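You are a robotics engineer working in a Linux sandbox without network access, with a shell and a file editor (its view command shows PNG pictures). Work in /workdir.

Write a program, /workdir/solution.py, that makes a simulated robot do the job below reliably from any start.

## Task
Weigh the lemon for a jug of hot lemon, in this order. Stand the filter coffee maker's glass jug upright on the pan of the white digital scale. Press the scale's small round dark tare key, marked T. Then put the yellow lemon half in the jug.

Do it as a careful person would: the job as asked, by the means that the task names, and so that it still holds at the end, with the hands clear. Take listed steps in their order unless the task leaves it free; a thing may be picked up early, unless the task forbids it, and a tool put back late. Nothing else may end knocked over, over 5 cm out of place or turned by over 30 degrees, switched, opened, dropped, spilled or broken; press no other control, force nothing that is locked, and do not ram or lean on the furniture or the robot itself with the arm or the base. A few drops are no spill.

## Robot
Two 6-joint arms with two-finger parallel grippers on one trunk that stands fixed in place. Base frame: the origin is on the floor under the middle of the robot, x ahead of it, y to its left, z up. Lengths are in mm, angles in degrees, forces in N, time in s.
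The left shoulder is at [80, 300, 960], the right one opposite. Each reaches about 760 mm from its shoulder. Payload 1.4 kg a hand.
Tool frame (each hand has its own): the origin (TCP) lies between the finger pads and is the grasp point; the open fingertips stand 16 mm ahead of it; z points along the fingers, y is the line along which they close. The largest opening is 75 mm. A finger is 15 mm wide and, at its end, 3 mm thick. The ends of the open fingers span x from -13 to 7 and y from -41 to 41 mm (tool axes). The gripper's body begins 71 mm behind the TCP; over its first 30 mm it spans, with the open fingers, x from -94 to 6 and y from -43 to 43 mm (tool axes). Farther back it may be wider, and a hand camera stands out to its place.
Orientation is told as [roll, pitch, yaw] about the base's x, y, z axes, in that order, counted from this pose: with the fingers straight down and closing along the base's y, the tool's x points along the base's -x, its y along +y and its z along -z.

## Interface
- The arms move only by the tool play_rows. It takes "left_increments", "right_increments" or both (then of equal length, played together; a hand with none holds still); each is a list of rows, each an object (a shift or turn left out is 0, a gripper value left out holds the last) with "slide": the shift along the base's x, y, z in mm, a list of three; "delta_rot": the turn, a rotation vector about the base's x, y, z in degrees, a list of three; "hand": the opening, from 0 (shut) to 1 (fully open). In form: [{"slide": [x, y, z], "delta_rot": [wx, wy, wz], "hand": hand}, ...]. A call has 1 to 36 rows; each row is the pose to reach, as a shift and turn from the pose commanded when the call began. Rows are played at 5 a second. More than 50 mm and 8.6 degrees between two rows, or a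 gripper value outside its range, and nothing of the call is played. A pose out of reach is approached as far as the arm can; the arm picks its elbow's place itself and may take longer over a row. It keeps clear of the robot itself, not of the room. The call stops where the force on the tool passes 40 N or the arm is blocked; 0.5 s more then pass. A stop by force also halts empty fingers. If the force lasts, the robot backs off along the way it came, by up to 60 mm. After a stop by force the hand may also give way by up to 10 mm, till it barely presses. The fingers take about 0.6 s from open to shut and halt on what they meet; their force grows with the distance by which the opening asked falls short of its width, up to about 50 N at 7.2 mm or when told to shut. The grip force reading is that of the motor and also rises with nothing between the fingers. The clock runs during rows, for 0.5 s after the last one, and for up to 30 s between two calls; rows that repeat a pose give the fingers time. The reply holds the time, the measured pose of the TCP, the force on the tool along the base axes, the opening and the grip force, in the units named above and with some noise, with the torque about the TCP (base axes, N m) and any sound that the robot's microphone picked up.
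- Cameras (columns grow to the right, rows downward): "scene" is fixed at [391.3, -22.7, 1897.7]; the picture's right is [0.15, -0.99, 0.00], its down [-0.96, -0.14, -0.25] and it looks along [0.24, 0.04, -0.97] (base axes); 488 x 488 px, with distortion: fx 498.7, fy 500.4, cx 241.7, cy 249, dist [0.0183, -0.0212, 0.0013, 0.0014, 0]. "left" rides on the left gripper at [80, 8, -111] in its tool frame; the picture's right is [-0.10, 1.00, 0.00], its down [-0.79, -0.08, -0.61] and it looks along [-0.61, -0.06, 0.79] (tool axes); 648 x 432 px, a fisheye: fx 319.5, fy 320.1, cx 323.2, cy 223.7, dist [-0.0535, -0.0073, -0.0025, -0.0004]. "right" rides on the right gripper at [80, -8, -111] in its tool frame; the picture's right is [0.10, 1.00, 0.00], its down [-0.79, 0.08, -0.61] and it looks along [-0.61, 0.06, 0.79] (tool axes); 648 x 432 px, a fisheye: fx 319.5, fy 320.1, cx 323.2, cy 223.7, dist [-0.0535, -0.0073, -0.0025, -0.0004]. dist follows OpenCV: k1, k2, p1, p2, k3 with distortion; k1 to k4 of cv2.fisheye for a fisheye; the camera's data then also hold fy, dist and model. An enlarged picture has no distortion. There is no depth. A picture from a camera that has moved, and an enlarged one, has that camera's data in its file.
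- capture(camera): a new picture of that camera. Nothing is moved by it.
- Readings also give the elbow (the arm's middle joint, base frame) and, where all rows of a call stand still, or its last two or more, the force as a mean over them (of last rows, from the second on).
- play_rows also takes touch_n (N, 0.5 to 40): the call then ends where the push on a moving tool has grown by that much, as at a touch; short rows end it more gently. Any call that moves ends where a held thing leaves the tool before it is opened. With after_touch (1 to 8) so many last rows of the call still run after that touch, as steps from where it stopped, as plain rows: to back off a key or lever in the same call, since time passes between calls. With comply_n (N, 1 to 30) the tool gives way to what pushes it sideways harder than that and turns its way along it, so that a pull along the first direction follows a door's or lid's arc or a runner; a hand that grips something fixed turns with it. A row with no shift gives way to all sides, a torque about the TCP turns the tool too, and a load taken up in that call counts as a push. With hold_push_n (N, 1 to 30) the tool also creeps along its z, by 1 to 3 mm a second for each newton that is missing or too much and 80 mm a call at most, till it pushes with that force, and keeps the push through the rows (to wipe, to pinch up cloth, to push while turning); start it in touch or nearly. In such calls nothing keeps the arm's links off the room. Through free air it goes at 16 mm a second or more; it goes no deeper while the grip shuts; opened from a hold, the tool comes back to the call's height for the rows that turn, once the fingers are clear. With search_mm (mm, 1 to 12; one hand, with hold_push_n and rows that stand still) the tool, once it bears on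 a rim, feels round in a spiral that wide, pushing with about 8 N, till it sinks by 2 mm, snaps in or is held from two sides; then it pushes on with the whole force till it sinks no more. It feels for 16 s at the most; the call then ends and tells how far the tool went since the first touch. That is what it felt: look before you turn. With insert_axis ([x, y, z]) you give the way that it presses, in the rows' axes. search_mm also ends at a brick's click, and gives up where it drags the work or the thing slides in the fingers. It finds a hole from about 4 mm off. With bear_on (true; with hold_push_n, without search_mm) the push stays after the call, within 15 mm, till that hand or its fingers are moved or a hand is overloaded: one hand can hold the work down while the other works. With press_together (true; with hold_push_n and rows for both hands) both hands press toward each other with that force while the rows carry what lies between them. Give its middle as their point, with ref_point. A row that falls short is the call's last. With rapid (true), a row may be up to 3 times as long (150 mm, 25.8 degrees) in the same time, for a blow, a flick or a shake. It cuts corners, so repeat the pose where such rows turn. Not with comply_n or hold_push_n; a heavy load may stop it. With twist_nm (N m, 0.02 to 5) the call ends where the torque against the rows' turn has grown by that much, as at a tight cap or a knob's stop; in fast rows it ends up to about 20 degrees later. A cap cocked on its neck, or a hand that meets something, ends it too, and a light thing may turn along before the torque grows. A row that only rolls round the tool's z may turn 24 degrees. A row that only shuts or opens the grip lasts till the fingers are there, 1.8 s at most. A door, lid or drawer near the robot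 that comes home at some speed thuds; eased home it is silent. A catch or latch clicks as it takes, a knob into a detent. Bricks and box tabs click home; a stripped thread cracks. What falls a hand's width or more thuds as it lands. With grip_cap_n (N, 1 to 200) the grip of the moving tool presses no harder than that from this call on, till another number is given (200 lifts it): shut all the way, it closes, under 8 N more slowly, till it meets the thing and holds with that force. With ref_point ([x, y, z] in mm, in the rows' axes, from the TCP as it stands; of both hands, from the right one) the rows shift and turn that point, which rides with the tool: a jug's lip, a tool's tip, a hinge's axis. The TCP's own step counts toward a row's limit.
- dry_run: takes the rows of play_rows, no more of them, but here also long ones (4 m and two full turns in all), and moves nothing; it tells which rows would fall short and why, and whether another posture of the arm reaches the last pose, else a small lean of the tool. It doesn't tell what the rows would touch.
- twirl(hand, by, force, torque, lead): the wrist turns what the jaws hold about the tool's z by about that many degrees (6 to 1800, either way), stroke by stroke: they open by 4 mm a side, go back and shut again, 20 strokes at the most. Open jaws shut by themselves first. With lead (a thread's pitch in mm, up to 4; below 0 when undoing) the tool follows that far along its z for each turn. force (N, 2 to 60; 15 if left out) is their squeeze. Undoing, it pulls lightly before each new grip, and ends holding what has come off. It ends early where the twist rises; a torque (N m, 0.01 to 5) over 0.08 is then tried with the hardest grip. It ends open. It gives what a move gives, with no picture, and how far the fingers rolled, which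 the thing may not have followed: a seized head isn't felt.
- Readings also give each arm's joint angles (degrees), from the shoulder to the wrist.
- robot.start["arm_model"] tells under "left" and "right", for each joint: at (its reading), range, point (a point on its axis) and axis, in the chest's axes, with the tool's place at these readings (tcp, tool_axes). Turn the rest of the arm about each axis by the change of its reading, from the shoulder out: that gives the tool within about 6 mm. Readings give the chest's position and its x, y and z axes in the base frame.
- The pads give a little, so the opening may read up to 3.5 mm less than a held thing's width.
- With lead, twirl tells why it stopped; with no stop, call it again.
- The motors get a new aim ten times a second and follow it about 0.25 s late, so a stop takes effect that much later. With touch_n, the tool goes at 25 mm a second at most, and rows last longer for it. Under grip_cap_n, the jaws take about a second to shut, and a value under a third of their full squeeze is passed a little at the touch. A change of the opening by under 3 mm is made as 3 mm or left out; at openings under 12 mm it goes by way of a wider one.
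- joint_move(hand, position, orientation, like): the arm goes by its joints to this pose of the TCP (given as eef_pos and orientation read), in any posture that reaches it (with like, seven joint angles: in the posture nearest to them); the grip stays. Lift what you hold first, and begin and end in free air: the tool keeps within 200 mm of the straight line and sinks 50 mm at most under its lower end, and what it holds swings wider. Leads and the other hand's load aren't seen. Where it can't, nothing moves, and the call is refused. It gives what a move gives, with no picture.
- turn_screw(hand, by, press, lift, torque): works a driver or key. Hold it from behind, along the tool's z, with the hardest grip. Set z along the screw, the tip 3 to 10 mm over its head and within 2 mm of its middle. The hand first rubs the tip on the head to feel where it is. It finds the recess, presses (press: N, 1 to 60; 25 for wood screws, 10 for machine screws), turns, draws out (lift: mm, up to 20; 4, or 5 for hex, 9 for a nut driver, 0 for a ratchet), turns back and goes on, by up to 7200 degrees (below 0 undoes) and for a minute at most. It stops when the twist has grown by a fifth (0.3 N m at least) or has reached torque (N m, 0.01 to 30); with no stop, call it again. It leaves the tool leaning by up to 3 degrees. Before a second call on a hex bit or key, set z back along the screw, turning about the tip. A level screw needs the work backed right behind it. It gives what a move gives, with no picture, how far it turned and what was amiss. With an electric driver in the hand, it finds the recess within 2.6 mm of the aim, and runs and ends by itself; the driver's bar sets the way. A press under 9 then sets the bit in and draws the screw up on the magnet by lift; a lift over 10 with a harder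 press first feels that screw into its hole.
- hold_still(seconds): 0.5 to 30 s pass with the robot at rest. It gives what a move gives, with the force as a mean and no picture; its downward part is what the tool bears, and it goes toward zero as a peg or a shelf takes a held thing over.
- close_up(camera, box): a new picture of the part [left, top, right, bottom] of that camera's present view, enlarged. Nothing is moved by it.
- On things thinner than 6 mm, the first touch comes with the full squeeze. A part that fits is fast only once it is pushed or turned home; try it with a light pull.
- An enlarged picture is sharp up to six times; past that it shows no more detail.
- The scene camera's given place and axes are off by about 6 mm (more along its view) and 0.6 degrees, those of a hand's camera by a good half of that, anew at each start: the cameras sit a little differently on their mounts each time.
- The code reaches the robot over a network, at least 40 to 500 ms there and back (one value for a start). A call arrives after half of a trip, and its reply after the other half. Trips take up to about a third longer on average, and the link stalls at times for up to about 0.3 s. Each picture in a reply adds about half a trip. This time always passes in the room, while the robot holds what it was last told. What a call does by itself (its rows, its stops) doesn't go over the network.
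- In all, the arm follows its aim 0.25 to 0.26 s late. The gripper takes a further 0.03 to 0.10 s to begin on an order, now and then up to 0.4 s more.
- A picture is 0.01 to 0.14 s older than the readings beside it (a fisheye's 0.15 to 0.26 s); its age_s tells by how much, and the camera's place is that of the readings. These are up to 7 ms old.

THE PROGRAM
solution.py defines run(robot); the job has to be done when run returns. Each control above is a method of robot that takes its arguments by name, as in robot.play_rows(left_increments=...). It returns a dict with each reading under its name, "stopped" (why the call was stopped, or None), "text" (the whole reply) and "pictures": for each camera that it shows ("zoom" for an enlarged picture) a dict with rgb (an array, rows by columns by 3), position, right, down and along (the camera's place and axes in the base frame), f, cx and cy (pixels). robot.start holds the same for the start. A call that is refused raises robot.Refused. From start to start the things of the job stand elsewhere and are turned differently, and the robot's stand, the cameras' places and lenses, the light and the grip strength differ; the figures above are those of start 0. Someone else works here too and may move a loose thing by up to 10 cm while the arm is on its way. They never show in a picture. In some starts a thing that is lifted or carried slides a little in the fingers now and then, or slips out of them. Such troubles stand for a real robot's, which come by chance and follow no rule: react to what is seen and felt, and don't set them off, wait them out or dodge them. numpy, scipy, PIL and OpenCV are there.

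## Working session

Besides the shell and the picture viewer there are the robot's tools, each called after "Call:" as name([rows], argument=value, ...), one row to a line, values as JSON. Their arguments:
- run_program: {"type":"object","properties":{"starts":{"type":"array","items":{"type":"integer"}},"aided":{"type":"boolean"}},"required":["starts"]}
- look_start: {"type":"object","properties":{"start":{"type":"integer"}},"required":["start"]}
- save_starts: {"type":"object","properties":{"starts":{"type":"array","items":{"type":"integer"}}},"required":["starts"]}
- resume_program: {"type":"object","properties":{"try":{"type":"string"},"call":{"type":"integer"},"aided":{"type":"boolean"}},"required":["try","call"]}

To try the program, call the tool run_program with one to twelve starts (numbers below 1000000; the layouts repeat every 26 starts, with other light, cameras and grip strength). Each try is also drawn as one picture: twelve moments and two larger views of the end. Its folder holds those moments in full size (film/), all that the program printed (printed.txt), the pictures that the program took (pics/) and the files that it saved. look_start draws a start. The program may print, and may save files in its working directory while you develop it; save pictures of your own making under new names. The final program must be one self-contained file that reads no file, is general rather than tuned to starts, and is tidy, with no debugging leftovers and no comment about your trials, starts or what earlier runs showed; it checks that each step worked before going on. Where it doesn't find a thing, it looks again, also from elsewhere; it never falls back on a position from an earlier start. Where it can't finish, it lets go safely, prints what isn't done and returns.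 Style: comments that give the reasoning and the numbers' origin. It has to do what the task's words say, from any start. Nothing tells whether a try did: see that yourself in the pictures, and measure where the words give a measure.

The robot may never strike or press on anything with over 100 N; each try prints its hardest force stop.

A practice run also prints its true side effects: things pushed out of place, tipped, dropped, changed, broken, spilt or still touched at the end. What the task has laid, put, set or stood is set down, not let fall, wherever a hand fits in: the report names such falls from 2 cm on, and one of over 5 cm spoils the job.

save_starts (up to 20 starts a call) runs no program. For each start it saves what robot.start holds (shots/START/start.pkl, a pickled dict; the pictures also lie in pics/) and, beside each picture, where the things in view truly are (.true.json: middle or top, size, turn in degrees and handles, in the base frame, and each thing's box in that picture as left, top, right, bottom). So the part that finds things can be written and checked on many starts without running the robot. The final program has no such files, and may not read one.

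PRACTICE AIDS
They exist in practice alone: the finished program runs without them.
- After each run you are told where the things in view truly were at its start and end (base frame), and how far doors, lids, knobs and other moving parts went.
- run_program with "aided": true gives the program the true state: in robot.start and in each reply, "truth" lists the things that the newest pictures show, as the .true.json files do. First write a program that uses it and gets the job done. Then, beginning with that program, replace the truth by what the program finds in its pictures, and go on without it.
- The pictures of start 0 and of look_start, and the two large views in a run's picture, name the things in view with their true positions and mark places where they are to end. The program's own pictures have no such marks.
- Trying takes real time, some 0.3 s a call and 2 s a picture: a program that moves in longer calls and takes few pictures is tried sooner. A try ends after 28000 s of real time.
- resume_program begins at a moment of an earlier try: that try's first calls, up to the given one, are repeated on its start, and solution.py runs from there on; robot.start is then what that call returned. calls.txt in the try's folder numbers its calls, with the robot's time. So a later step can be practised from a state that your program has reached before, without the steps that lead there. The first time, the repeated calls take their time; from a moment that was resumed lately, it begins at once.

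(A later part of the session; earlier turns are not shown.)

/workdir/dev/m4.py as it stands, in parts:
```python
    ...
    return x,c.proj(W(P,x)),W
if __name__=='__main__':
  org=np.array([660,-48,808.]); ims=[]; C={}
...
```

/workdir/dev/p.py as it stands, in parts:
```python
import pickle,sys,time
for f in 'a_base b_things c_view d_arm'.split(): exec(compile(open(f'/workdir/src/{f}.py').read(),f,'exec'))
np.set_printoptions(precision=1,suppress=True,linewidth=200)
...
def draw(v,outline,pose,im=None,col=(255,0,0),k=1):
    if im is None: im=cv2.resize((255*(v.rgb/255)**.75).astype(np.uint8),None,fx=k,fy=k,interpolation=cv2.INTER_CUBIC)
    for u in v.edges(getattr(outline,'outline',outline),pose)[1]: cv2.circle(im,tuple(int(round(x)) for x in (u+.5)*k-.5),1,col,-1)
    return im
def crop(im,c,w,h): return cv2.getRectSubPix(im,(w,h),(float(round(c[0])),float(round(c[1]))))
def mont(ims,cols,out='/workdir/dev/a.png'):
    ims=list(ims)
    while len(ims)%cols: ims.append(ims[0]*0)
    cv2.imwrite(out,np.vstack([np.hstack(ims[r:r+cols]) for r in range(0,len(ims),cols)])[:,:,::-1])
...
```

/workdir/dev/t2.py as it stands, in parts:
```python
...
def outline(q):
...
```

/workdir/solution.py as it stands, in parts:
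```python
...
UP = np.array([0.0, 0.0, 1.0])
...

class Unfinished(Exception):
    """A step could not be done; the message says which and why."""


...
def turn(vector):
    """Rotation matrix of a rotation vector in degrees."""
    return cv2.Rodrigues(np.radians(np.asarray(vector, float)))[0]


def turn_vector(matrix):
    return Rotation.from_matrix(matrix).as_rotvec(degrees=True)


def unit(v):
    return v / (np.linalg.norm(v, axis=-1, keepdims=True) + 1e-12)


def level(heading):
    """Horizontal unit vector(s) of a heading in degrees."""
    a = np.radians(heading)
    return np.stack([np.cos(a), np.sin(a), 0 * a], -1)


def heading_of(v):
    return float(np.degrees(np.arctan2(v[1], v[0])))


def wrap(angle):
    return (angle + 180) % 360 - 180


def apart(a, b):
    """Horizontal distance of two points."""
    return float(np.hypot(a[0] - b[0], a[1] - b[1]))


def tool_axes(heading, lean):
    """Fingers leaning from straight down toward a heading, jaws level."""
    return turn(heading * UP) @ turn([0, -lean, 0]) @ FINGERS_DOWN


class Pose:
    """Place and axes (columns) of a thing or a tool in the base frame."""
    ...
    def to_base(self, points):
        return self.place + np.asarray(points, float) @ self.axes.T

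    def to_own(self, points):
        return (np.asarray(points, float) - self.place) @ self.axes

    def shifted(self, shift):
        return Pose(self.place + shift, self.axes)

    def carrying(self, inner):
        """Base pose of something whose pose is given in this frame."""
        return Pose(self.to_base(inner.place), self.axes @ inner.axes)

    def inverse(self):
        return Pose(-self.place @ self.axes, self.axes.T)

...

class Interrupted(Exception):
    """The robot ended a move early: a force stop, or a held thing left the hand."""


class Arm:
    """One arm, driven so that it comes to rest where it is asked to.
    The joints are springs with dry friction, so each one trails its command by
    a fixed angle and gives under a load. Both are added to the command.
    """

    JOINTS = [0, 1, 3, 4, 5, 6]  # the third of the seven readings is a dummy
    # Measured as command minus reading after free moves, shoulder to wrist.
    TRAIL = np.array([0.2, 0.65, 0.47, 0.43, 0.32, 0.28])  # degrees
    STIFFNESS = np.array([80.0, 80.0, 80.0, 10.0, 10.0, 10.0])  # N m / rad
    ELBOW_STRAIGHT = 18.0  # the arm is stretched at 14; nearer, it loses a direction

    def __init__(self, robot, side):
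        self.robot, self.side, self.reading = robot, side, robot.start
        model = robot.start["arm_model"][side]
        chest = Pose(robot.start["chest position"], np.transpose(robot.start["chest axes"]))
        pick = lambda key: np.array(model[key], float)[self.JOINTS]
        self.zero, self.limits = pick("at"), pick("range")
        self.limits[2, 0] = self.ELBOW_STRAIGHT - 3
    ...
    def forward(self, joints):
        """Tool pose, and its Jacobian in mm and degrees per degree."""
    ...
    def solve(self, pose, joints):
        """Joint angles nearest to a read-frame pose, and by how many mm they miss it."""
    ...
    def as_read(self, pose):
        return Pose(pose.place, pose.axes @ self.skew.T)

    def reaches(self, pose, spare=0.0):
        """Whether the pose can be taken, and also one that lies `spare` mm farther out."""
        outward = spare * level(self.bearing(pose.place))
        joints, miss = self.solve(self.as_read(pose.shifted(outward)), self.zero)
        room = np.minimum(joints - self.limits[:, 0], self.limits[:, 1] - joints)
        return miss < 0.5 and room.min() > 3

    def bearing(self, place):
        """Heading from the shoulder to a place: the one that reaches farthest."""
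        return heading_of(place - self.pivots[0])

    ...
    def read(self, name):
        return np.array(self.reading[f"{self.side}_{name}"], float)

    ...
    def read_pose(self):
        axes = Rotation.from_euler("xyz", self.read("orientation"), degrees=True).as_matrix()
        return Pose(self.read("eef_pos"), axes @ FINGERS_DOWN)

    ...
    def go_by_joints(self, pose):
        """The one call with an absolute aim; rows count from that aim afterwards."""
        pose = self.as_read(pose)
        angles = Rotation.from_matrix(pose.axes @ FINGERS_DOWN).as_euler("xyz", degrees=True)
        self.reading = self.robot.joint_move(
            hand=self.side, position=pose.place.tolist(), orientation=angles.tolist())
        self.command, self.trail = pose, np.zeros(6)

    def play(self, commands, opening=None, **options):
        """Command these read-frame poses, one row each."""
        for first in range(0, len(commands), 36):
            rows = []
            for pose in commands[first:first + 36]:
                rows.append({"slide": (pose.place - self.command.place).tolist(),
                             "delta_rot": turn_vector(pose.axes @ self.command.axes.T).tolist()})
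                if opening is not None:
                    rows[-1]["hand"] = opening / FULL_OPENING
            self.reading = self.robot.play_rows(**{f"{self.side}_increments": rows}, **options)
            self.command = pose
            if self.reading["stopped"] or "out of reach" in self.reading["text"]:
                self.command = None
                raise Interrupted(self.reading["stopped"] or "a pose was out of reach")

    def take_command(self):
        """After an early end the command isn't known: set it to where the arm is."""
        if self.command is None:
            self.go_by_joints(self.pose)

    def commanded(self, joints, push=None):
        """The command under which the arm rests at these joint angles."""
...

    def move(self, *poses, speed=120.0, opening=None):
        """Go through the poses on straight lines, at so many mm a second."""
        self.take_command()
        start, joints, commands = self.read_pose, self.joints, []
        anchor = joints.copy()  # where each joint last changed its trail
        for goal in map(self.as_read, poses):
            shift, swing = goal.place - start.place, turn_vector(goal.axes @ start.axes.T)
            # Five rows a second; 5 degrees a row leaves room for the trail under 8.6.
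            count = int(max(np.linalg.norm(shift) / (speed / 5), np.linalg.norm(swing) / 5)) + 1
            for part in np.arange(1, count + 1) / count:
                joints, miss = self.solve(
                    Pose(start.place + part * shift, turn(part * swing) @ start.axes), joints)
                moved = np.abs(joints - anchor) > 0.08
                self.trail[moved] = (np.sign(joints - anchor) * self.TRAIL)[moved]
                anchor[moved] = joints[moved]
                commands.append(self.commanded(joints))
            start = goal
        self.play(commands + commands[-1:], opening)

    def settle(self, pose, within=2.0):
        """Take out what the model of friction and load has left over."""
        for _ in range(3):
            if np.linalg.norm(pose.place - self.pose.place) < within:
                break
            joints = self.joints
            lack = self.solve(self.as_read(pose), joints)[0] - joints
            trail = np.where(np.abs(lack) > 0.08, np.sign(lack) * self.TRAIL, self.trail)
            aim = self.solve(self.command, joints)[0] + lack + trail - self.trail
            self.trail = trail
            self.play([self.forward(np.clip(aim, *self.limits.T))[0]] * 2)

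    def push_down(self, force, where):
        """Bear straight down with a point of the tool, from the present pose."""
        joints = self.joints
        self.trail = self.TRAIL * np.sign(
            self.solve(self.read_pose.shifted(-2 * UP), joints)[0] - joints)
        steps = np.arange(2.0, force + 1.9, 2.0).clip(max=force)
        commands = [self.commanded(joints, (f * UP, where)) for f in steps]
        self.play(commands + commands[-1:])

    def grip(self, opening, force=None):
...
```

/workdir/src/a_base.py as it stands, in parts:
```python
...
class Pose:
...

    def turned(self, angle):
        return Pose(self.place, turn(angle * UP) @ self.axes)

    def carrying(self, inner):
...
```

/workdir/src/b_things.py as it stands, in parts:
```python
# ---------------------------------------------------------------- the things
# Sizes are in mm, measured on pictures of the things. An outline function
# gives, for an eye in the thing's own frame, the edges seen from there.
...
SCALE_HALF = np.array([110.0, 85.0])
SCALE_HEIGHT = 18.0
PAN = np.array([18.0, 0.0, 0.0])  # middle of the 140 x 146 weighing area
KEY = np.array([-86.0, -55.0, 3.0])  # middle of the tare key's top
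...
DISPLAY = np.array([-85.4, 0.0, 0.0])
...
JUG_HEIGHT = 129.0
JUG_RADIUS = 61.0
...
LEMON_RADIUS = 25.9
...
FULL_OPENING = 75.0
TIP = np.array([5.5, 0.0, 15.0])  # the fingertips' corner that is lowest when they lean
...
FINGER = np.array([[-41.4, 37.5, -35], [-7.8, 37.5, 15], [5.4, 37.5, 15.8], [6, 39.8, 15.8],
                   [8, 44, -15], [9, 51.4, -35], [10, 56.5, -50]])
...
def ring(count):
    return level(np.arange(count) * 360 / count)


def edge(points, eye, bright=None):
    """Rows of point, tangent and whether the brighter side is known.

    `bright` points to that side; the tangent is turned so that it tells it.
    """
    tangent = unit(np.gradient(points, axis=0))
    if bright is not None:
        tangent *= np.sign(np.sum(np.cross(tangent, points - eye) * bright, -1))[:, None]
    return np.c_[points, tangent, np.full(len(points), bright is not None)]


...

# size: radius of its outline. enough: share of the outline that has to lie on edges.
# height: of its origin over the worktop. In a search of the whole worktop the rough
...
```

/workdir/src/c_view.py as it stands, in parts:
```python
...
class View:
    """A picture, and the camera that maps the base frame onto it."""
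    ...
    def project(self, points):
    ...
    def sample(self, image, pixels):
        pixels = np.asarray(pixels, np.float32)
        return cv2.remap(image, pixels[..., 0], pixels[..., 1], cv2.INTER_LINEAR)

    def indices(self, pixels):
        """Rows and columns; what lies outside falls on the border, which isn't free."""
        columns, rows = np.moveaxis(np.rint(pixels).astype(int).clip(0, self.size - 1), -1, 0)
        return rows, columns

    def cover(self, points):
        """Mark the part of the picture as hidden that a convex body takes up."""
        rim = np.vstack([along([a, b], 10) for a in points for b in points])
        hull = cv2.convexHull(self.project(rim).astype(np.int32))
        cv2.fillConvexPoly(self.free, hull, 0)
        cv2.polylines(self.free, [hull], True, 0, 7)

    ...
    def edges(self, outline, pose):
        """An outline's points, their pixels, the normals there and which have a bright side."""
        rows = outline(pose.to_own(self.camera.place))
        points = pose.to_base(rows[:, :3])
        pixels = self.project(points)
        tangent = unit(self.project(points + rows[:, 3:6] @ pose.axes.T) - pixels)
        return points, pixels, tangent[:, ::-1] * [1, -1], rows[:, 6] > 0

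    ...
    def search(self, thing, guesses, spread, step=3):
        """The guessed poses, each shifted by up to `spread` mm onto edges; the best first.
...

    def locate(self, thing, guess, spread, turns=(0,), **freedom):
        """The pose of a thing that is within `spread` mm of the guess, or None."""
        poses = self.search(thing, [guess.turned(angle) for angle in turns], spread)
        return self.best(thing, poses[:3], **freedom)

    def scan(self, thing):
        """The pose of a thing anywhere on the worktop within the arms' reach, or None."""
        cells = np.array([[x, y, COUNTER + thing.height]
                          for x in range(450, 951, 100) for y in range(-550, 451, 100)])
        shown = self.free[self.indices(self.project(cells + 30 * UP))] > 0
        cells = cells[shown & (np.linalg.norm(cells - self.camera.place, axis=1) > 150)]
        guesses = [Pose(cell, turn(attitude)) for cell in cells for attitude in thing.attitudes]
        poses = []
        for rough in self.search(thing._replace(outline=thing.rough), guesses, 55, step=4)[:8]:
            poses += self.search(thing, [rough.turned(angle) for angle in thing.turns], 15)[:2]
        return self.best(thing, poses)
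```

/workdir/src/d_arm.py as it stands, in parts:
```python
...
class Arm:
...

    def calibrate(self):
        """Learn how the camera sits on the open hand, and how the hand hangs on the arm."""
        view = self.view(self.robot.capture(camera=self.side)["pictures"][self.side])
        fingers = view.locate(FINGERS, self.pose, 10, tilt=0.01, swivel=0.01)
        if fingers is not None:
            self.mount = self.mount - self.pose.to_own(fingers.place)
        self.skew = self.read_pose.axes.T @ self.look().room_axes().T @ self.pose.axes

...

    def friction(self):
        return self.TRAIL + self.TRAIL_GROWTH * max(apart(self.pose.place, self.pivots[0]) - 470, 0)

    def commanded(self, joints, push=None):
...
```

View /workdir/dev/a.png

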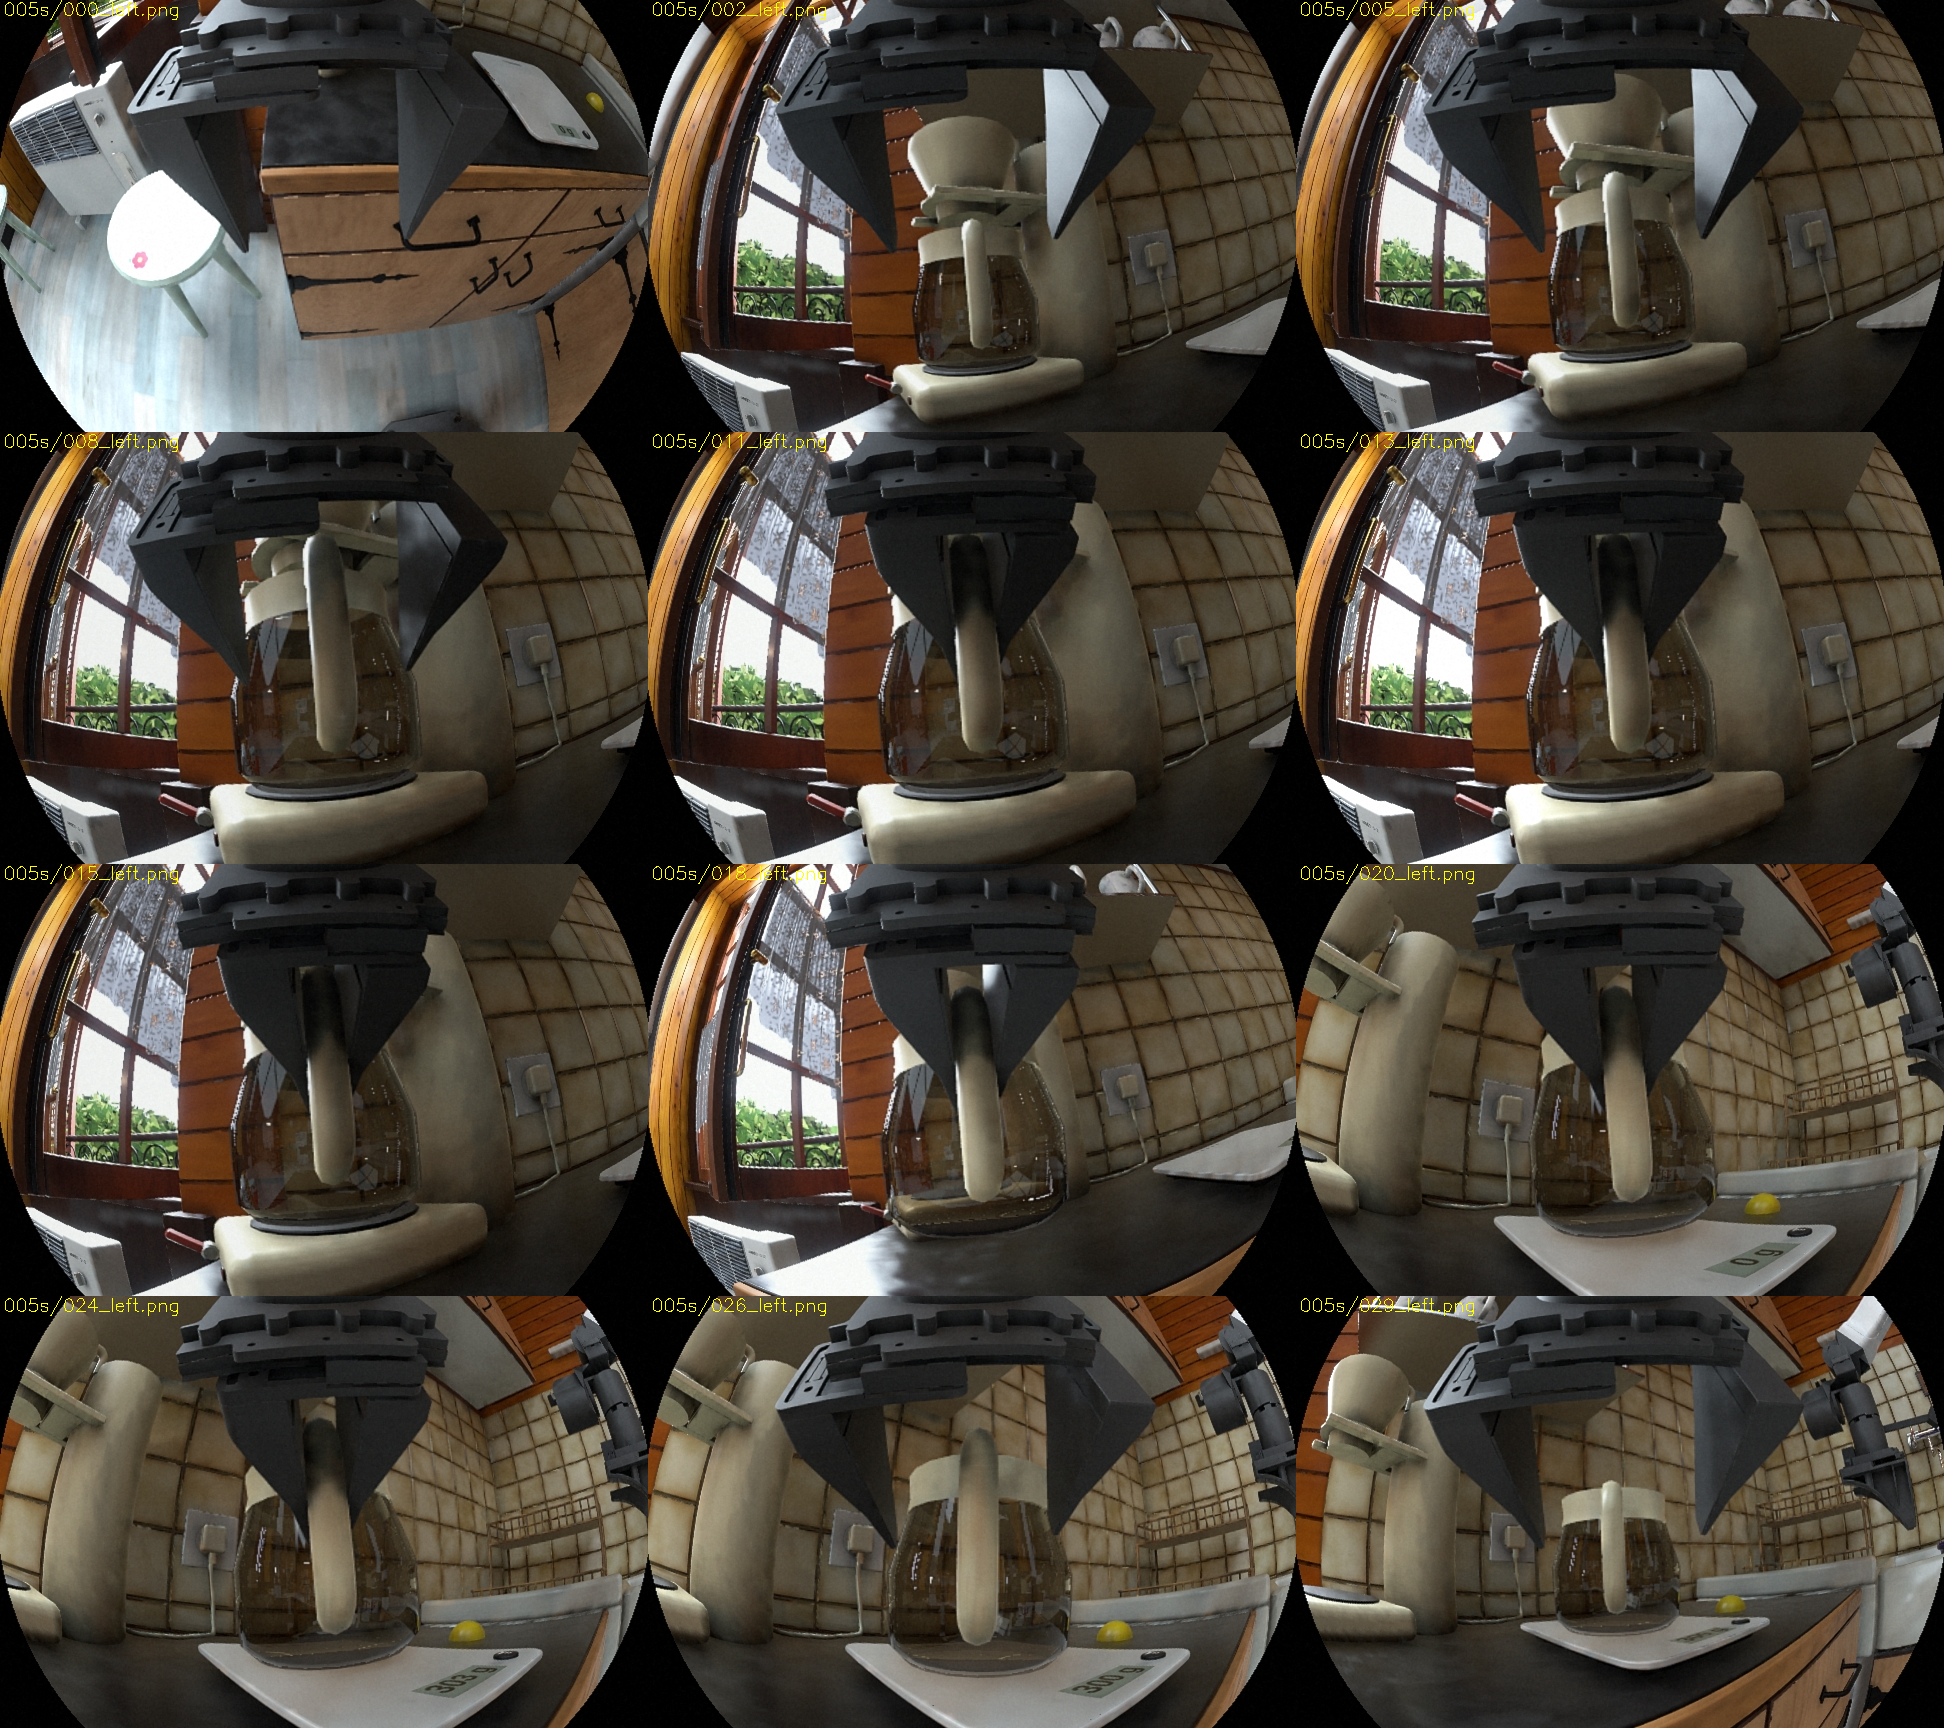

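```bash
cd /workdir; python - <<'E'
import re
def sub(f,a,b):
    s=open(f).read(); assert s.count(a)==1,(f,a,s.count(a)); open(f,'w').write(s.replace(a,b))
A,B,C,D=[f'src/{x}.py' for x in 'a_base b_things c_view d_arm'.split()]
sub(A,'''class Unfinished(Exception):
    """A step could not be done; the message says which and why."""
''','''class Setback(Exception):
    """An attempt went wrong; the message says how."""
''')
sub(A,'''    def turned(self, angle):
        return Pose(self.place, turn(angle * UP) @ self.axes)
''','''    def turned(self, vector):
        return Pose(self.place, turn(vector) @ self.axes)

    def way_to(self, goal, stride, angle):
        """Poses on the straight way to the goal, at most so many mm and degrees apart."""
        shift, swing = goal.place - self.place, turn_vector(goal.axes @ self.axes.T)
        count = int(max(np.linalg.norm(shift) / stride, np.linalg.norm(swing) / angle)) + 1
        return [self.shifted(part * shift).turned(part * swing)
                for part in np.arange(1, count + 1) / count]
''')
s=open(B).read()
s=s[:s.index('# size: radius of its outline')]+'''def about_up(angles):
    return np.outer(angles, UP)


# size: radius of its outline. enough: share of the outline that has to lie on edges.
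# doubts: turns tried around a guess. For a search of the whole worktop: the height of its
# origin there, a rough outline that is tried in each attitude, and the turns from those.
Thing = namedtuple("Thing", "name outline channel size enough doubts height rough attitudes turns",
                   defaults=[None] * 4)
SCALE = Thing("scale", scale_outline, brightness, 140, 0.45, about_up([-3, 0, 3]), SCALE_HEIGHT,
              scale_outline, about_up(range(0, 180, 10)), about_up([-4, 0, 4, 176, 180, 184]))
JUG = Thing("jug", jug_outline, brightness, 70, 0.35, about_up([-6, 0, 6]), 25,
            body_outline, about_up([0]), about_up(range(-120, 120, 4)))
LEMON = Thing("lemon", lemon_outline, yellowness, LEMON_RADIUS, 0.5, [0 * UP, [180, 0, 0]], 10,
              lemon_outline, [0 * UP, [180, 0, 0]], about_up([0]))
FINGERS = Thing("fingers", fingers_outline, brightness, 60, 0.35, about_up([0]))
'''
open(B,'w').write(s)
sub(C,'''    def locate(self, thing, guess, spread, turns=(0,), **freedom):
        """The pose of a thing that is within `spread` mm of the guess, or None."""
        poses = self.search(thing, [guess.turned(angle) for angle in turns], spread)
        return self.best(thing, poses[:3], **freedom)
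''','''    def locate(self, thing, guess, spread, **freedom):
        """The pose of a thing that is within `spread` mm of the guess, or None."""
        poses = self.search(thing, map(guess.turned, thing.doubts), spread)
        return self.best(thing, poses, **freedom)
''')
sub(C,'''[rough.turned(angle) for angle in thing.turns], 15)''','''map(rough.turned, thing.turns), 15)''')
s=open(C).read()
s+='''
    def digits(self, scale):
        """How many digits the display shows, or None if it can't be read.

        A digit takes 11 mm of the line, and the " g" after them 19 mm.
        """
        across, up = np.meshgrid(np.arange(-28, 28, 0.25), np.arange(-9, 9, 0.25))
        pixels = self.project(scale.to_base(DISPLAY + np.dstack([up, across, 0 * up])))
        patch = self.sample(self.rgb.mean(2), pixels)
        ground = cv2.morphologyEx(patch, cv2.MORPH_CLOSE, np.ones((17, 17)))
        inked = across[0, np.mean(patch < 0.7 * ground, 0) > 0.1]
        self.ink = (patch, inked.size and np.ptp(inked))
        count = (np.ptp(inked) - 19) / 11 if inked.size else 0
        return round(count) if count > 0.5 and abs(count - round(count)) < 0.35 else None
'''
open(C,'w').write(s)
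sub(D,'''class Interrupted(Exception):
    """The robot ended a move early: a force stop, or a held thing left the hand."""


''','')
sub(D,'''        self.reading = self.robot.joint_move(
            hand=self.side, position=pose.place.tolist(), orientation=angles.tolist())
''','''        self.reading = self.robot.joint_move(
            hand=self.side, position=pose.place.tolist(), orientation=angles.tolist(),
            like=self.read("joint angles").tolist())
''')
sub(D,'''        """Command these read-frame poses, one row each."""
''','''        """Command these read-frame poses, a row each, or more where a row can't go that far."""
        commands = [pose for start, goal in zip([self.command] + commands, commands)
                    for pose in start.way_to(goal, 45, 8)]
''')
sub(D,'raise Interrupted(','raise Setback(')
sub(D,'''    def friction(self):
        return self.TRAIL + self.TRAIL_GROWTH * max(apart(self.pose.place, self.pivots[0]) - 470, 0)
''','''    def friction(self, pose):
        return self.TRAIL + self.TRAIL_GROWTH * max(apart(pose.place, self.pivots[0]) - 470, 0)
''')
s=open(D).read()
s=s[:s.index('    def move(self')]+'''    def move(self, *poses, speed=120.0, opening=None):
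        """Go through the poses on straight lines, at so many mm a second (five rows)."""
        self.take_command()
        corners = [self.read_pose, *map(self.as_read, poses)]
        joints, commands = self.joints, []
        anchor = joints.copy()  # where each joint last changed its sense
        for start, goal in zip(corners, corners[1:]):
            for pose in start.way_to(goal, speed / 5, 5):
                joints = self.solve(pose, joints)[0]
                moved = np.abs(joints - anchor) > self.STANDSTILL
                self.trail[moved] = (np.sign(joints - anchor) * self.friction(pose))[moved]
                anchor[moved] = joints[moved]
                commands.append(self.commanded(joints))
        self.play(commands + commands[-1:], opening)

    def settle(self, pose, within=2.0):
        """Take out what the model of friction and load has left over."""
        for _ in range(3):
            if np.linalg.norm(pose.place - self.pose.place) < within:
                break
            joints = self.joints
            lack = self.solve(self.as_read(pose), joints)[0] - joints
            trail = np.where(np.abs(lack) > self.STANDSTILL, np.sign(lack) * self.friction(pose), self.trail)
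            aim = self.solve(self.command, joints)[0] + lack + trail - self.trail
            self.trail = trail
            self.play([self.forward(np.clip(aim, *self.limits.T))[0]] * 2)

    def push_down(self, force, where):
        """Bear straight down with a point of the tool, rising by 2 N a row."""
        joints = self.joints
        self.trail = self.friction(self.pose) * np.sign(
            self.solve(self.read_pose.shifted(-2 * UP), joints)[0] - joints)
        steps = np.arange(2.0, force + 1.9, 2.0).clip(max=force)
        commands = [self.commanded(joints, (f * UP, where)) for f in steps]
        self.play(commands + commands[-1:])

    def grip(self, opening, force=None):
        self.take_command()
        options = {} if force is None else {"grip_cap_n": force}
        self.play([self.command] * 3, opening, **options)
'''
s=s.replace('''    ELBOW_STRAIGHT =''','''    STANDSTILL = 0.08  # degrees; a joint that moves less keeps its trail
    ELBOW_STRAIGHT =''')
s=s.replace('''    def calibrate(self):''','''    def close_up(self, box):
        return self.view(self.robot.close_up(camera=self.side, box=box)["pictures"]["zoom"])

    def calibrate(self):''')
open(D,'w').write(s)
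E
cat > src/e_job.py <<'E'


class Overhead:
    """The fixed camera, with the same ways of looking as an arm."""

    def __init__(self, robot):
        self.robot = robot

    def look(self):
        return View(self.robot.capture(camera="scene")["pictures"]["scene"])

    def close_up(self, box):
        return View(self.robot.close_up(camera="scene", box=box)["pictures"]["zoom"])


# ---------------------------------------------------------------- the job

# Where a hand waits: short of the things, with all of the worktop in its camera's view.
REST = {"left": Pose([460, 250, 970], tool_axes(0, 65)),
        "right": Pose([400, -300, 970], tool_axes(0, 45))}

# The hand on the jug's handle, in the jug's frame. Nearly level fingers pass under the filter
# and lay their broad part on the handle's upper bend, so the jug can't swing in them.
JUG_GRIP = Pose([-88, 0, 92], tool_axes(0, 75))
JUG_WEIGHT = 2.94  # N; the scale shows 300 g


def fingertips_at(place, heading, lean):
    axes = tool_axes(heading, lean)
    return Pose(place - axes @ TIP, axes)


def require(condition, complaint):
    if not condition:
        raise Setback(complaint)


class Job:
    """The three steps. Each arm's readings are off by up to 30 mm in their own way, so
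    every fine move goes by a picture that shows both the hand or its load and the aim."""

    def __init__(self, robot):
        self.left, self.right = self.arms = Arm(robot, "left"), Arm(robot, "right")
        self.overhead = Overhead(robot)
        self.scale = self.jug = self.hot_plate = None
        self.refuge = None  # the way to where a held thing can be put down

    # -- looking

    def find(self, thing, *cameras):
        """Search the whole worktop; if that fails, again with the hands turned aside."""
        for swing in 0, 30, -30:
            for camera in cameras:
                if camera in self.arms:
                    camera.move(REST[camera.side].turned(swing * UP))
                pose = camera.look().scan(thing)
                if pose is not None:
                    return pose
        raise Setback(f"the {thing.name} can't be found")

    @staticmethod
    def sight(view, thing, guess, spread, tilt=1.0):
        pose = view.locate(thing, guess, spread, tilt=tilt)
        require(pose is not None, f"the {thing.name} isn't seen where it should be")
        return pose

    def jug_on_scale(self, arm, guess, tilt=1.0):
        """The jug's pose in the scale's frame, from one picture of both."""
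        view = arm.look()
        self.jug = self.sight(view, JUG, guess, 50, tilt)
        view.cover(self.jug.to_base(JUG_HULL))
        self.scale = self.sight(view, SCALE, self.scale, 50)
        return self.scale.inverse().carrying(self.jug)

    def read_display(self, arm):
        """The number of digits shown, by this hand's camera or else from above."""
        for camera in arm, self.overhead:
            view = camera.look()
            view.cover(self.jug.to_base(JUG_HULL))
            scale = view.locate(SCALE, self.scale, 50, tilt=1.0)
            if scale is None:
                continue
            around = view.project(scale.to_base(DISPLAY + 45 * ring(8))).clip(0, view.size)
            digits = camera.close_up([*around.min(0), *around.max(0)]).digits(scale)
            if digits is not None:
                return digits
        raise Setback("the display can't be read")

    # -- common moves

    def withdraw(self, arm):
        """Back out along the fingers, and go to rest."""
        rest = REST[arm.side]
        back = min(80, apart(arm.pose.place, rest.place) / 2)
        arm.move(arm.pose.shifted(-back * arm.pose.axes[:, 2]))
        arm.move(rest, opening=FULL_OPENING)

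    def get_ready(self):
        for arm in self.arms:
            arm.go_by_joints(REST[arm.side])
            arm.calibrate()

    # -- the jug

    def stand_jug(self):
        self.scale = self.find(SCALE, self.overhead, self.right, self.left)
        self.jug = self.find(JUG, self.left, self.right)
        if self.hot_plate is None:
            self.hot_plate = self.jug.place
        for _ in range(2):
            carrier, spot = self.plan_carry()
            watcher = self.left if carrier is self.right else self.right
            held = self.take_jug(carrier)
            self.set_jug(carrier, watcher, held, spot)
            self.withdraw(carrier)
            seen = self.jug_on_scale(watcher, self.jug)
            # The foot is 116 across, the pan 140.
            if apart(seen.place, PAN) < 12:
                require(self.read_display(watcher) == 3, "the scale doesn't show the jug's weight")
                return self.withdraw(watcher)
            self.withdraw(watcher)
        raise Setback("the jug stands off the pan")

    def plan_carry(self):
        """The arm that takes the jug, and where it is to stand it in the scale's frame."""
        able = [arm for arm in self.arms if arm.reaches(self.jug.carrying(JUG_GRIP))]
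        require(able, "the jug's handle is out of reach")
        pan = self.scale.to_base(PAN)
        for arm in able:
            # From 25 degrees to the left on, the handle leaves the key and the display free.
            spot = Pose.upright(PAN, min(wrap(arm.bearing(pan) - self.scale.heading), -25))
            if arm.reaches(self.scale.carrying(spot).carrying(JUG_GRIP).shifted(25 * UP), spare=10):
                return arm, spot
        # The pan is too far for the arm at the handle: hand the jug over on the worktop.
        place = self.beside_scale(self.out_of_machine().place)
        spot = Pose.upright(place, np.mean([arm.bearing(place) for arm in self.arms]))
        spot = self.scale.inverse().carrying(spot)
        spot.place[2] = -SCALE_HEIGHT
        return able[0], spot

    def out_of_machine(self):
        """The jug drawn out by its handle: 150 mm bring it clear of the hot plate."""
        return self.jug.shifted(-max(150 - apart(self.jug.place, self.hot_plate), 0)
                                * level(self.jug.heading))

    def beside_scale(self, place):
        """The last point on the way from here to the pan where the jug is well off the scale."""
        way = (self.scale.to_base(PAN) - place) * [1, 1, 0]
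        return place + unit(way) * max(np.linalg.norm(way) - 210, 0)

    def take_jug(self, arm):
        """Grip the handle; gives the jug's pose in the tool frame."""
        for back, up, spread in (125, 35, 50), (55, 0, 15), (0, 0, 10):
            arm.move(self.jug.carrying(JUG_GRIP.shifted([-back, 0, up])), speed=60 + back / 2)
            self.jug = self.sight(arm.look(), JUG, self.jug, spread)
        arm.settle(self.jug.carrying(JUG_GRIP))
        arm.grip(0, force=200)
        require(8 < arm.opening < 22, "the fingers missed the jug's handle")  # it is 15 thick
        return arm.pose.inverse().carrying(self.jug)

    def set_jug(self, carrier, watcher, held, spot):
        """Carry the jug low over the worktop and stand it down, as the other hand sees it."""
        grip = held.inverse()
        carrier.load = -JUG_WEIGHT * UP, held.to_base([-8, 0, 60])
        # The filter's holder is 20 mm over the rim.
        lifted, out = self.jug.shifted(7 * UP), self.out_of_machine().shifted(7 * UP)
        carrier.move(lifted.carrying(grip), speed=20)
        carrier.settle(lifted.carrying(grip))
        carrier.move(out.carrying(grip), speed=60)
        heading = self.scale.carrying(spot).heading
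        carrier.move(Pose.upright(self.beside_scale(out.place), heading).carrying(grip), speed=80)

        def watch():
            jug = carrier.pose.carrying(held)
            self.turn_to(watcher, jug.place, self.scale.to_base(spot.place))
            return self.jug_on_scale(watcher, jug, tilt=5.0)

        def hand_for(seen, place):
            """The hand's pose that sets the jug upright at this place of the scale's frame."""
            jug = carrier.pose.carrying(held)
            upright = np.degrees(np.cross(seen.axes[:, 2], UP))
            return jug.shifted(self.scale.axes @ (place - seen.place)).turned(
                self.scale.axes @ upright).carrying(grip)

        for _ in range(5):
            seen = watch()
            far = apart(seen.place, spot.place)
            if far < 5 and seen.tilt < 3:
                break
            height = spot.place[2] + (20 if far > 30 else 12)
            way = [hand_for(seen, np.r_[place[:2], height]) for place in (seen.place, spot.place)]
            carrier.move(*way, speed=np.clip(far, 25, 80))
            carrier.settle(way[-1])
        carrier.move(hand_for(seen, spot.place - 3 * UP), speed=20)
        carrier.load = None
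        carrier.push_down(1.0, TIP)
        seen = watch()
        require(seen.place[2] - spot.place[2] < 6, "the jug hasn't come down")
        carrier.grip(FULL_OPENING)

    def turn_to(self, watcher, *places):
        """Point the free hand's camera at these places, keeping 270 mm from the nearest."""
        rest = REST[watcher.side].place
        nearest = min(places, key=lambda place: apart(place, rest))
        place = rest + level(heading_of(nearest - rest)) * max(apart(nearest, rest) - 270, 0)
        pose = Pose(place, tool_axes(heading_of(np.mean(places, 0) - place), 50))
        if apart(place, watcher.pose.place) > 30 or np.linalg.norm(
                turn_vector(pose.axes @ watcher.pose.axes.T)) > 10:
            watcher.move(pose)

    # -- the tare key

    def press_tare(self):
        key = self.scale.to_base(KEY)
        able = [arm for arm in (self.right, self.left)
                if arm.reaches(fingertips_at(key, arm.bearing(key), 38), spare=15)]
        require(able, "the tare key is out of reach")
        arm = able[0]

        def over_key(height):
            return fingertips_at(self.scale.to_base(KEY + height * UP), arm.bearing(key), 38)

        def aim(height, spread):
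            arm.move(over_key(height), speed=40 + height, opening=0)
            view = arm.look()
            view.cover(self.jug.to_base(JUG_HULL))
            self.scale = self.sight(view, SCALE, self.scale, spread)

        aim(70, 50)
        # A key may take from 2 to 40 N; no harder than it needs.
        for force in 7, 14, 25, 38:
            aim(20, 15)
            aim(5, 10)
            arm.settle(over_key(2), within=2.5)
            arm.push_down(force, TIP)
            arm.move(over_key(40), speed=60)
            if self.read_display(arm) == 1:
                return self.withdraw(arm)
        raise Setback("the display doesn't go to zero")

    # -- the lemon

    def add_lemon(self):
        lemon = self.find(LEMON, self.right, self.overhead, self.left)
        arm = self.right
        held = self.take_lemon(arm, lemon)
        self.drop_lemon(arm, held)
        self.withdraw(arm)
        require(self.read_display(arm) == 2, "the scale doesn't show the lemon's weight")

    def room_for(self, hand):
        """How far the open hand keeps from the scale and the jug."""
        parts = hand.to_base(HAND_HULL)
        on_scale, on_jug = self.scale.to_own(parts), self.jug.to_own(parts)
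        outside = (np.c_[np.abs(on_scale[:, :2]) - SCALE_HALF, on_scale[:, 2]],
                   np.c_[np.hypot(*on_jug.T[:2]) - JUG_RADIUS, on_jug[:, 2] - JUG_HEIGHT])
        return min(np.linalg.norm(each.clip(0), axis=1).min() for each in outside)

    def lemon_grip(self, arm, lemon):
        """The hand around the lemon's widest part, its fingertips on the worktop.

        Fingers that pinch the dome anywhere else squeeze it out. Past a lean of 45 degrees
        the camera would touch the worktop.
        """
        dome_up = lemon.tilt < 90
        foot, ahead = (lemon.place, 1) if dome_up else (lemon.place - LEMON_RADIUS * UP, 6)
        options = []
        for swing in range(-60, 61, 10):
            heading = arm.bearing(foot) + swing
            for lean in 35, 40, 45:
                hand = fingertips_at(foot + ahead * level(heading), heading, lean)
                if arm.reaches(hand.shifted(20 * UP)):
                    options.append((min(self.room_for(hand), 12) - abs(swing) / 15, hand))
                    break
        require(options, "the lemon is out of reach")
        return max(options, key=lambda each: each[0])[1]

    def take_lemon(self, arm, lemon):
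        """Grip and lift the lemon; gives its pose in the tool frame."""
        hand = self.lemon_grip(arm, lemon)
        arm.move(hand.shifted(85 * UP - 60 * level(heading_of(hand.axes[:, 2]))))
        lemon = self.sight(arm.look(), LEMON, lemon, 45)
        hand = self.lemon_grip(arm, lemon)
        for offset in 38 * UP - 10 * level(heading_of(hand.axes[:, 2])), 4 * UP, 3 * UP, 3 * UP:
            arm.move(hand.shifted(offset), speed=60)
            arm.settle(hand.shifted(offset), within=3)
            seen = self.sight(arm.look(), LEMON, lemon, 15)
            hand, lemon = hand.shifted(seen.place - lemon.place), seen
            if apart(hand.place, arm.pose.place) < 2.5 and arm.pose.place[2] - hand.place[2] < 7:
                break
        arm.move(hand, speed=20)
        arm.push_down(1.5, TIP)
        arm.grip(0, force=12)
        require(40 < arm.opening < 56, "the fingers missed the lemon")
        held = arm.pose.inverse().carrying(lemon)
        arm.move(hand.shifted(35 * UP - 10 * level(heading_of(hand.axes[:, 2]))), speed=40)
        require(arm.opening > 38, "the lemon slipped out")
        return held

    def in_mouth(self, arm, height):
        """The hand with its fingertips so far over the rim, its camera clear of the handle."""
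        mouth = self.jug.to_base(JUG_HEIGHT * UP)
        aside = wrap(arm.bearing(mouth) - self.jug.heading)
        heading = self.jug.heading + np.copysign(max(abs(aside), 45), aside)
        for lean in range(45, 71, 5):
            if arm.reaches(fingertips_at(mouth + 45 * UP, heading, lean), spare=20):
                return fingertips_at(mouth + height * UP, heading, lean)
        raise Setback("the jug's mouth is out of reach")

    def drop_lemon(self, arm, held):
        def look_at_jug(spread):
            view = arm.look()
            view.cover(arm.pose.carrying(held).to_base(LEMON_HULL))
            self.jug = self.sight(view, JUG, self.jug, spread)

        above = self.in_mouth(arm, 35)
        before = above.shifted(-130 * level(heading_of(above.axes[:, 2])))
        back = arm.pose.shifted(-40 * level(heading_of(arm.pose.axes[:, 2])))
        arm.move(Pose(np.r_[back.place[:2], before.place[2]], above.axes), before)
        look_at_jug(50)
        arm.move(self.in_mouth(arm, 25), speed=80)
        look_at_jug(15)
        arm.move(self.in_mouth(arm, 10), speed=40)
        arm.settle(self.in_mouth(arm, 10), within=4)
        arm.move(self.in_mouth(arm, -15), speed=30)
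        arm.grip(62)
        arm.move(self.in_mouth(arm, 30), speed=50)


def run(robot):
    job = Job(robot)
    job.get_ready()
    for step in job.stand_jug, job.press_tare, job.add_lemon:
        step()
E
python - <<'E'
B='/workdir/src/b_things.py'
s=open(B).read()
s=s.replace('''def edge(points, eye''','''# Corners of what a thing hides, and the parts of the open hand that come near the worktop.
JUG_HULL = np.r_[JUG_RADIUS * ring(10), JUG_RADIUS * ring(10) + JUG_HEIGHT * UP]
LEMON_HULL = LEMON_RADIUS * np.r_[1.1 * ring(8), 0.7 * ring(8) + UP]
HAND_HULL = np.r_[FINGER, FINGER * [1, -1, 1], [[105, y, z] for y in (-30, 30) for z in (-105, -135)]]


def edge(points, eye''')
open(B,'w').write(s)
E
cat > dev/hook.py <<'E'


# ==== dev hook
import pickle, traceback, time
np.set_printoptions(precision=1, suppress=True, linewidth=200)
_L = open('log.txt', 'w'); _views = []; _moves = []; _T = {}; _ims = []
def _log(*a): print(*a, file=_L, flush=True)
class _Robot:
    def __init__(s, r): s._r = r; s.n = 0; s.pic = None
    def __getattr__(s, k):
        v = getattr(s._r, k)
        if not callable(v) or k == 'Refused': return v
        def f(**kw):
            r = v(**kw); s.n += 1
            for t in r.get('truth') or []: _T[t['name']] = t
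            if r.get('pictures'): s.pic = list(r['pictures'].values())[0]
            if r['stopped']: _log('  STOP', r['stopped'][:150])
            for l in r['text'].split('\n'):
                if l.startswith('heard') or 'reach' in l: _log('  ', s.n, l[:200])
            return r
        return f
def _tr(name):
    t = _T.get({'jug': 'coffee jug', 'scale': 'kitchen scale', 'lemon': 'lemon half'}.get(name))
    if not t: return ''
    if name == 'jug':
        return f"true {np.array(t['centre'][:2]) + 24.5 * level(t['yaw'] + 180)[:2]} z {t['foot_top_z']} h {wrap(t['yaw'] + 180)} tilt {t['tilt']}"
    return f"true {t['centre']} {t['yaw']} tilt {t['tilt']}"
_best = View.best
def best(s, thing, poses, **k):
    poses = list(poses)
    share, pose = max((s.fit(thing, p, **k) for p in poses), key=lambda e: e[0], default=(0, None))
    _log(f'  see #{_R.n} v{len(_views)} {thing.name} {share:.2f}', *([] if pose is None else [pose.place, f'h {pose.heading:.1f} tilt {pose.tilt:.1f}']), _tr(thing.name), '' if share >= thing.enough else 'NONE')
    _views.append(dict(n=_R.n, pic=_R.pic, cam=(s.camera.place, s.camera.axes), free=np.packbits(s.free), thing=thing.name, share=share, k=k,
                       pose=pose and (pose.place, pose.axes), guess=getattr(s, 'guess', None), truth=dict(_T)))
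    return pose if share >= thing.enough else None
View.best = best
_loc = View.locate
def locate(s, thing, guess, spread, **k):
    s.guess = (guess.place, guess.axes, spread); return _loc(s, thing, guess, spread, **k)
View.locate = locate
_dig = View.digits
def digits(s, scale):
    d = _dig(s, scale); _log('  digits', _R.n, d)
    _views.append(dict(n=_R.n, pic=_R.pic, cam=(s.camera.place, s.camera.axes), free=np.packbits(s.free), thing='digits', share=d or 0, pose=(scale.place, scale.axes), truth=dict(_T)))
    return d
View.digits = digits
def _wrap_arm(name):
    f = getattr(Arm, name)
    def g(a, *p, **k):
        j0 = a.joints
        try: return f(a, *p, **k)
        finally:
            goal = p[-1] if isinstance(p[-1], Pose) else None
            _log(f'{a.side[0]} {name} #{_R.n} t{a.reading.get("clock")}', a.pose.place, f'h {heading_of(a.pose.axes[:, 2]):.0f}',
                 *([p[0]] if goal is None else ['err', a.pose.place - goal.place, turn_vector(a.pose.axes @ goal.axes.T)]), 'F', a.read('wrist_force'), 'g', a.opening, a.read('grip_force'))
            if a.command is not None: _moves.append((a.side, name, j0, a.joints, a.solve(a.command, a.joints)[0], a.trail.copy(), a.load))
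    setattr(Arm, name, g)
for _n in 'move settle push_down grip go_by_joints'.split(): _wrap_arm(_n)
_jos = Job.jug_on_scale
def jos(s, *a, **k):
    p = _jos(s, *a, **k); o = ''
    if 'coffee jug' in _T and 'kitchen scale' in _T:
        t, c = _T['coffee jug'], _T['kitchen scale']
        o = f"true {np.array(t['centre'][:2]) + 24.5 * level(t['yaw'] + 180)[:2] - c['centre'][:2]} low {t['foot_top_z'][0] - 808} mid {t['centre'][2] - 64 - 808} tilt {t['tilt']}"
    _log('  REL', p.place, f'tilt {p.tilt:.1f}', o); return p
Job.jug_on_scale = jos
_si = Setback.__init__
def si(s, *a): _log('SETBACK', *a); _si(s, *a)
Setback.__init__ = si
_run = run
def run(robot):
    global _R
    _R = _Robot(robot)
    try: _run(_R)
    except Exception as e:
        _log(traceback.format_exc()); print('EXC', repr(e)[:200])
    finally:
        pickle.dump(({k: v for k, v in robot.start.items() if k != 'pictures'}, _views, _moves), open('log.pkl', 'wb'))
E
cat > dev/build.sh <<'E'
cd /workdir; cat src/*.py > solution.py; [ "$1" = final ] || cat dev/hook.py >> solution.py; python -m pyflakes solution.py 2>/dev/null | head; python -c "import solution"
E
cat > dev/o.py <<'E'
# overlay montage: o.py rundir [view indices...]
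exec(open('/workdir/dev/p.py').read())
TH=dict(jug=JUG,scale=SCALE,lemon=LEMON,fingers=FINGERS)
def load(d): return pickle.load(open(f'/workdir/runs/{d}/log.pkl','rb'))
def mk(e):
    v=View(e['pic']); v.camera=Pose(*e['cam']); v.free=np.unpackbits(e['free'])[:v.free.size].reshape(v.free.shape); return v
def tile(e,i,w=324,h=250,pose=None):
    v=mk(e); th=TH.get(e['thing'],SCALE); P=pose or (e['pose'] and Pose(*e['pose']))
    if P is None: im=cv2.resize(v.rgb.astype(np.uint8),(w,h))
    elif e['thing']=='digits': im=cv2.resize(draw(v,th,P),(w,h))
    else:
        px=v.edges(th.outline,P)[1].clip(0,v.size); k=min(w/(np.ptp(px[:,0])+40),h/(np.ptp(px[:,1])+40),3)
        im=crop(draw(v,th,P,k=k),(px.min(0)+px.max(0))/2*k,w,h)
    if v.camera.axes[2,1]>0: im=im[::-1,::-1].copy()
    cv2.putText(im,f"{i} {e['thing']} {e['share']:.2f}",(3,14),0,.5,(0,255,255),1); return im
if __name__=='__main__' and len(sys.argv)>1 and sys.argv[0].endswith('/o.py'):
    ims=[]
    for a in sys.argv[1:]:
        if 'start' in a: st,V,M=load(a)
        elif a=='all': ims+=[tile(e,i) for i,e in enumerate(V)]
        else: ims.append(tile(V[int(a)],int(a)))
    mont(ims,min(len(ims),5))
E
sh dev/build.sh
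```

```text
(no output)
```

Call:
run_program(starts=[0], aided=true)

```text
start 0: the program ran to its end; ended at 38 s after 24 calls; force stops 0; side effects: coffee jug is still touched; picture: runs/011_start0/film.png
truly, at the start (base frame, mm): coffee jug middle [740.0, 251.0, 892.0], turned -168.0 degrees; kitchen scale pan top [678.0, -48.0, 808.0], turned -90.0 degrees; kitchen scale tare button middle [574.0, -103.0, 809.0], slid to -0.0 (shut 0.0, open 2.0); lemon half middle [717.0, -300.0, 803.0], turned 47.0 degrees; corner cupboard second drawer middle [643.0, -250.0, 678.0], slid to 0.0 (shut 0.0, open 266.0); coffee maker switch middle [714.0, 336.0, 814.0], turned to 0.0 degrees (shut 0.0, open 50.0); corner cupboard first drawer middle [643.0, 150.0, 678.0], slid to 0.0 (shut 0.0, open 266.0); kitchen scale middle [660.0, -48.0, 799.0], turned -90.0 degrees; coffee filter cone middle [764.0, 256.0, 1023.0], turned -148.0 degrees; filter coffee maker middle [789.0, 216.0, 944.0], turned -148.0 degrees
truly, at the end (base frame, mm): coffee jug middle [584.0, 184.0, 883.0], turned 150.0 degrees; kitchen scale pan top [678.0, -48.0, 808.0], turned -90.0 degrees; kitchen scale tare button middle [574.0, -103.0, 809.0], slid to -0.0 (shut 0.0, open 2.0); lemon half middle [717.0, -300.0, 803.0], turned 47.0 degrees; coffee filter cone middle [764.0, 256.0, 1023.0], turned -148.0 degrees; coffee maker switch middle [714.0, 336.0, 814.0], turned to 0.0 degrees (shut 0.0, open 50.0); filter coffee maker middle [789.0, 216.0, 944.0], turned -148.0 degrees; corner cupboard first drawer middle [643.0, 150.0, 678.0], slid to 0.0 (shut 0.0, open 266.0); kitchen scale middle [660.0, -48.0, 799.0], turned -90.0 degrees; corner cupboard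 second drawer middle [643.0, -250.0, 678.0], slid to 0.0 (shut 0.0, open 266.0); mug middle [783.0, 247.0, 1228.0], turned -170.0 degrees; mug middle [783.0, 132.0, 1228.0], turned -170.0 degrees; filter coffee maker cord middle [907.0, 16.0, 817.0]; mug middle [783.0, 17.0, 1228.0], turned -170.0 degrees; filter coffee maker plug middle [948.0, -20.0, 930.0], turned -90.0 degrees; mug middle [783.0, -93.0, 1228.0], turned -170.0 degrees
truly, parts that move: kitchen scale tare button slides from 0 (shut) to 2 (open) mm: -0 at the start, -0 to -0 on the way, -0 at the end; corner cupboard second drawer slides from 0 (shut) to 266 (open) mm: 0 at the start, 0 to 0 on the way, 0 at the end; coffee maker switch turns from 0 (shut) to 50 (open) degrees: 0 at the start, 0 to 0 on the way, 0 at the end; corner cupboard first drawer slides from 0 (shut) to 266 (open) mm: 0 at the start, 0 to 0 on the way, 0 at the end
EXC Setback("the jug isn't seen where it should be")
```

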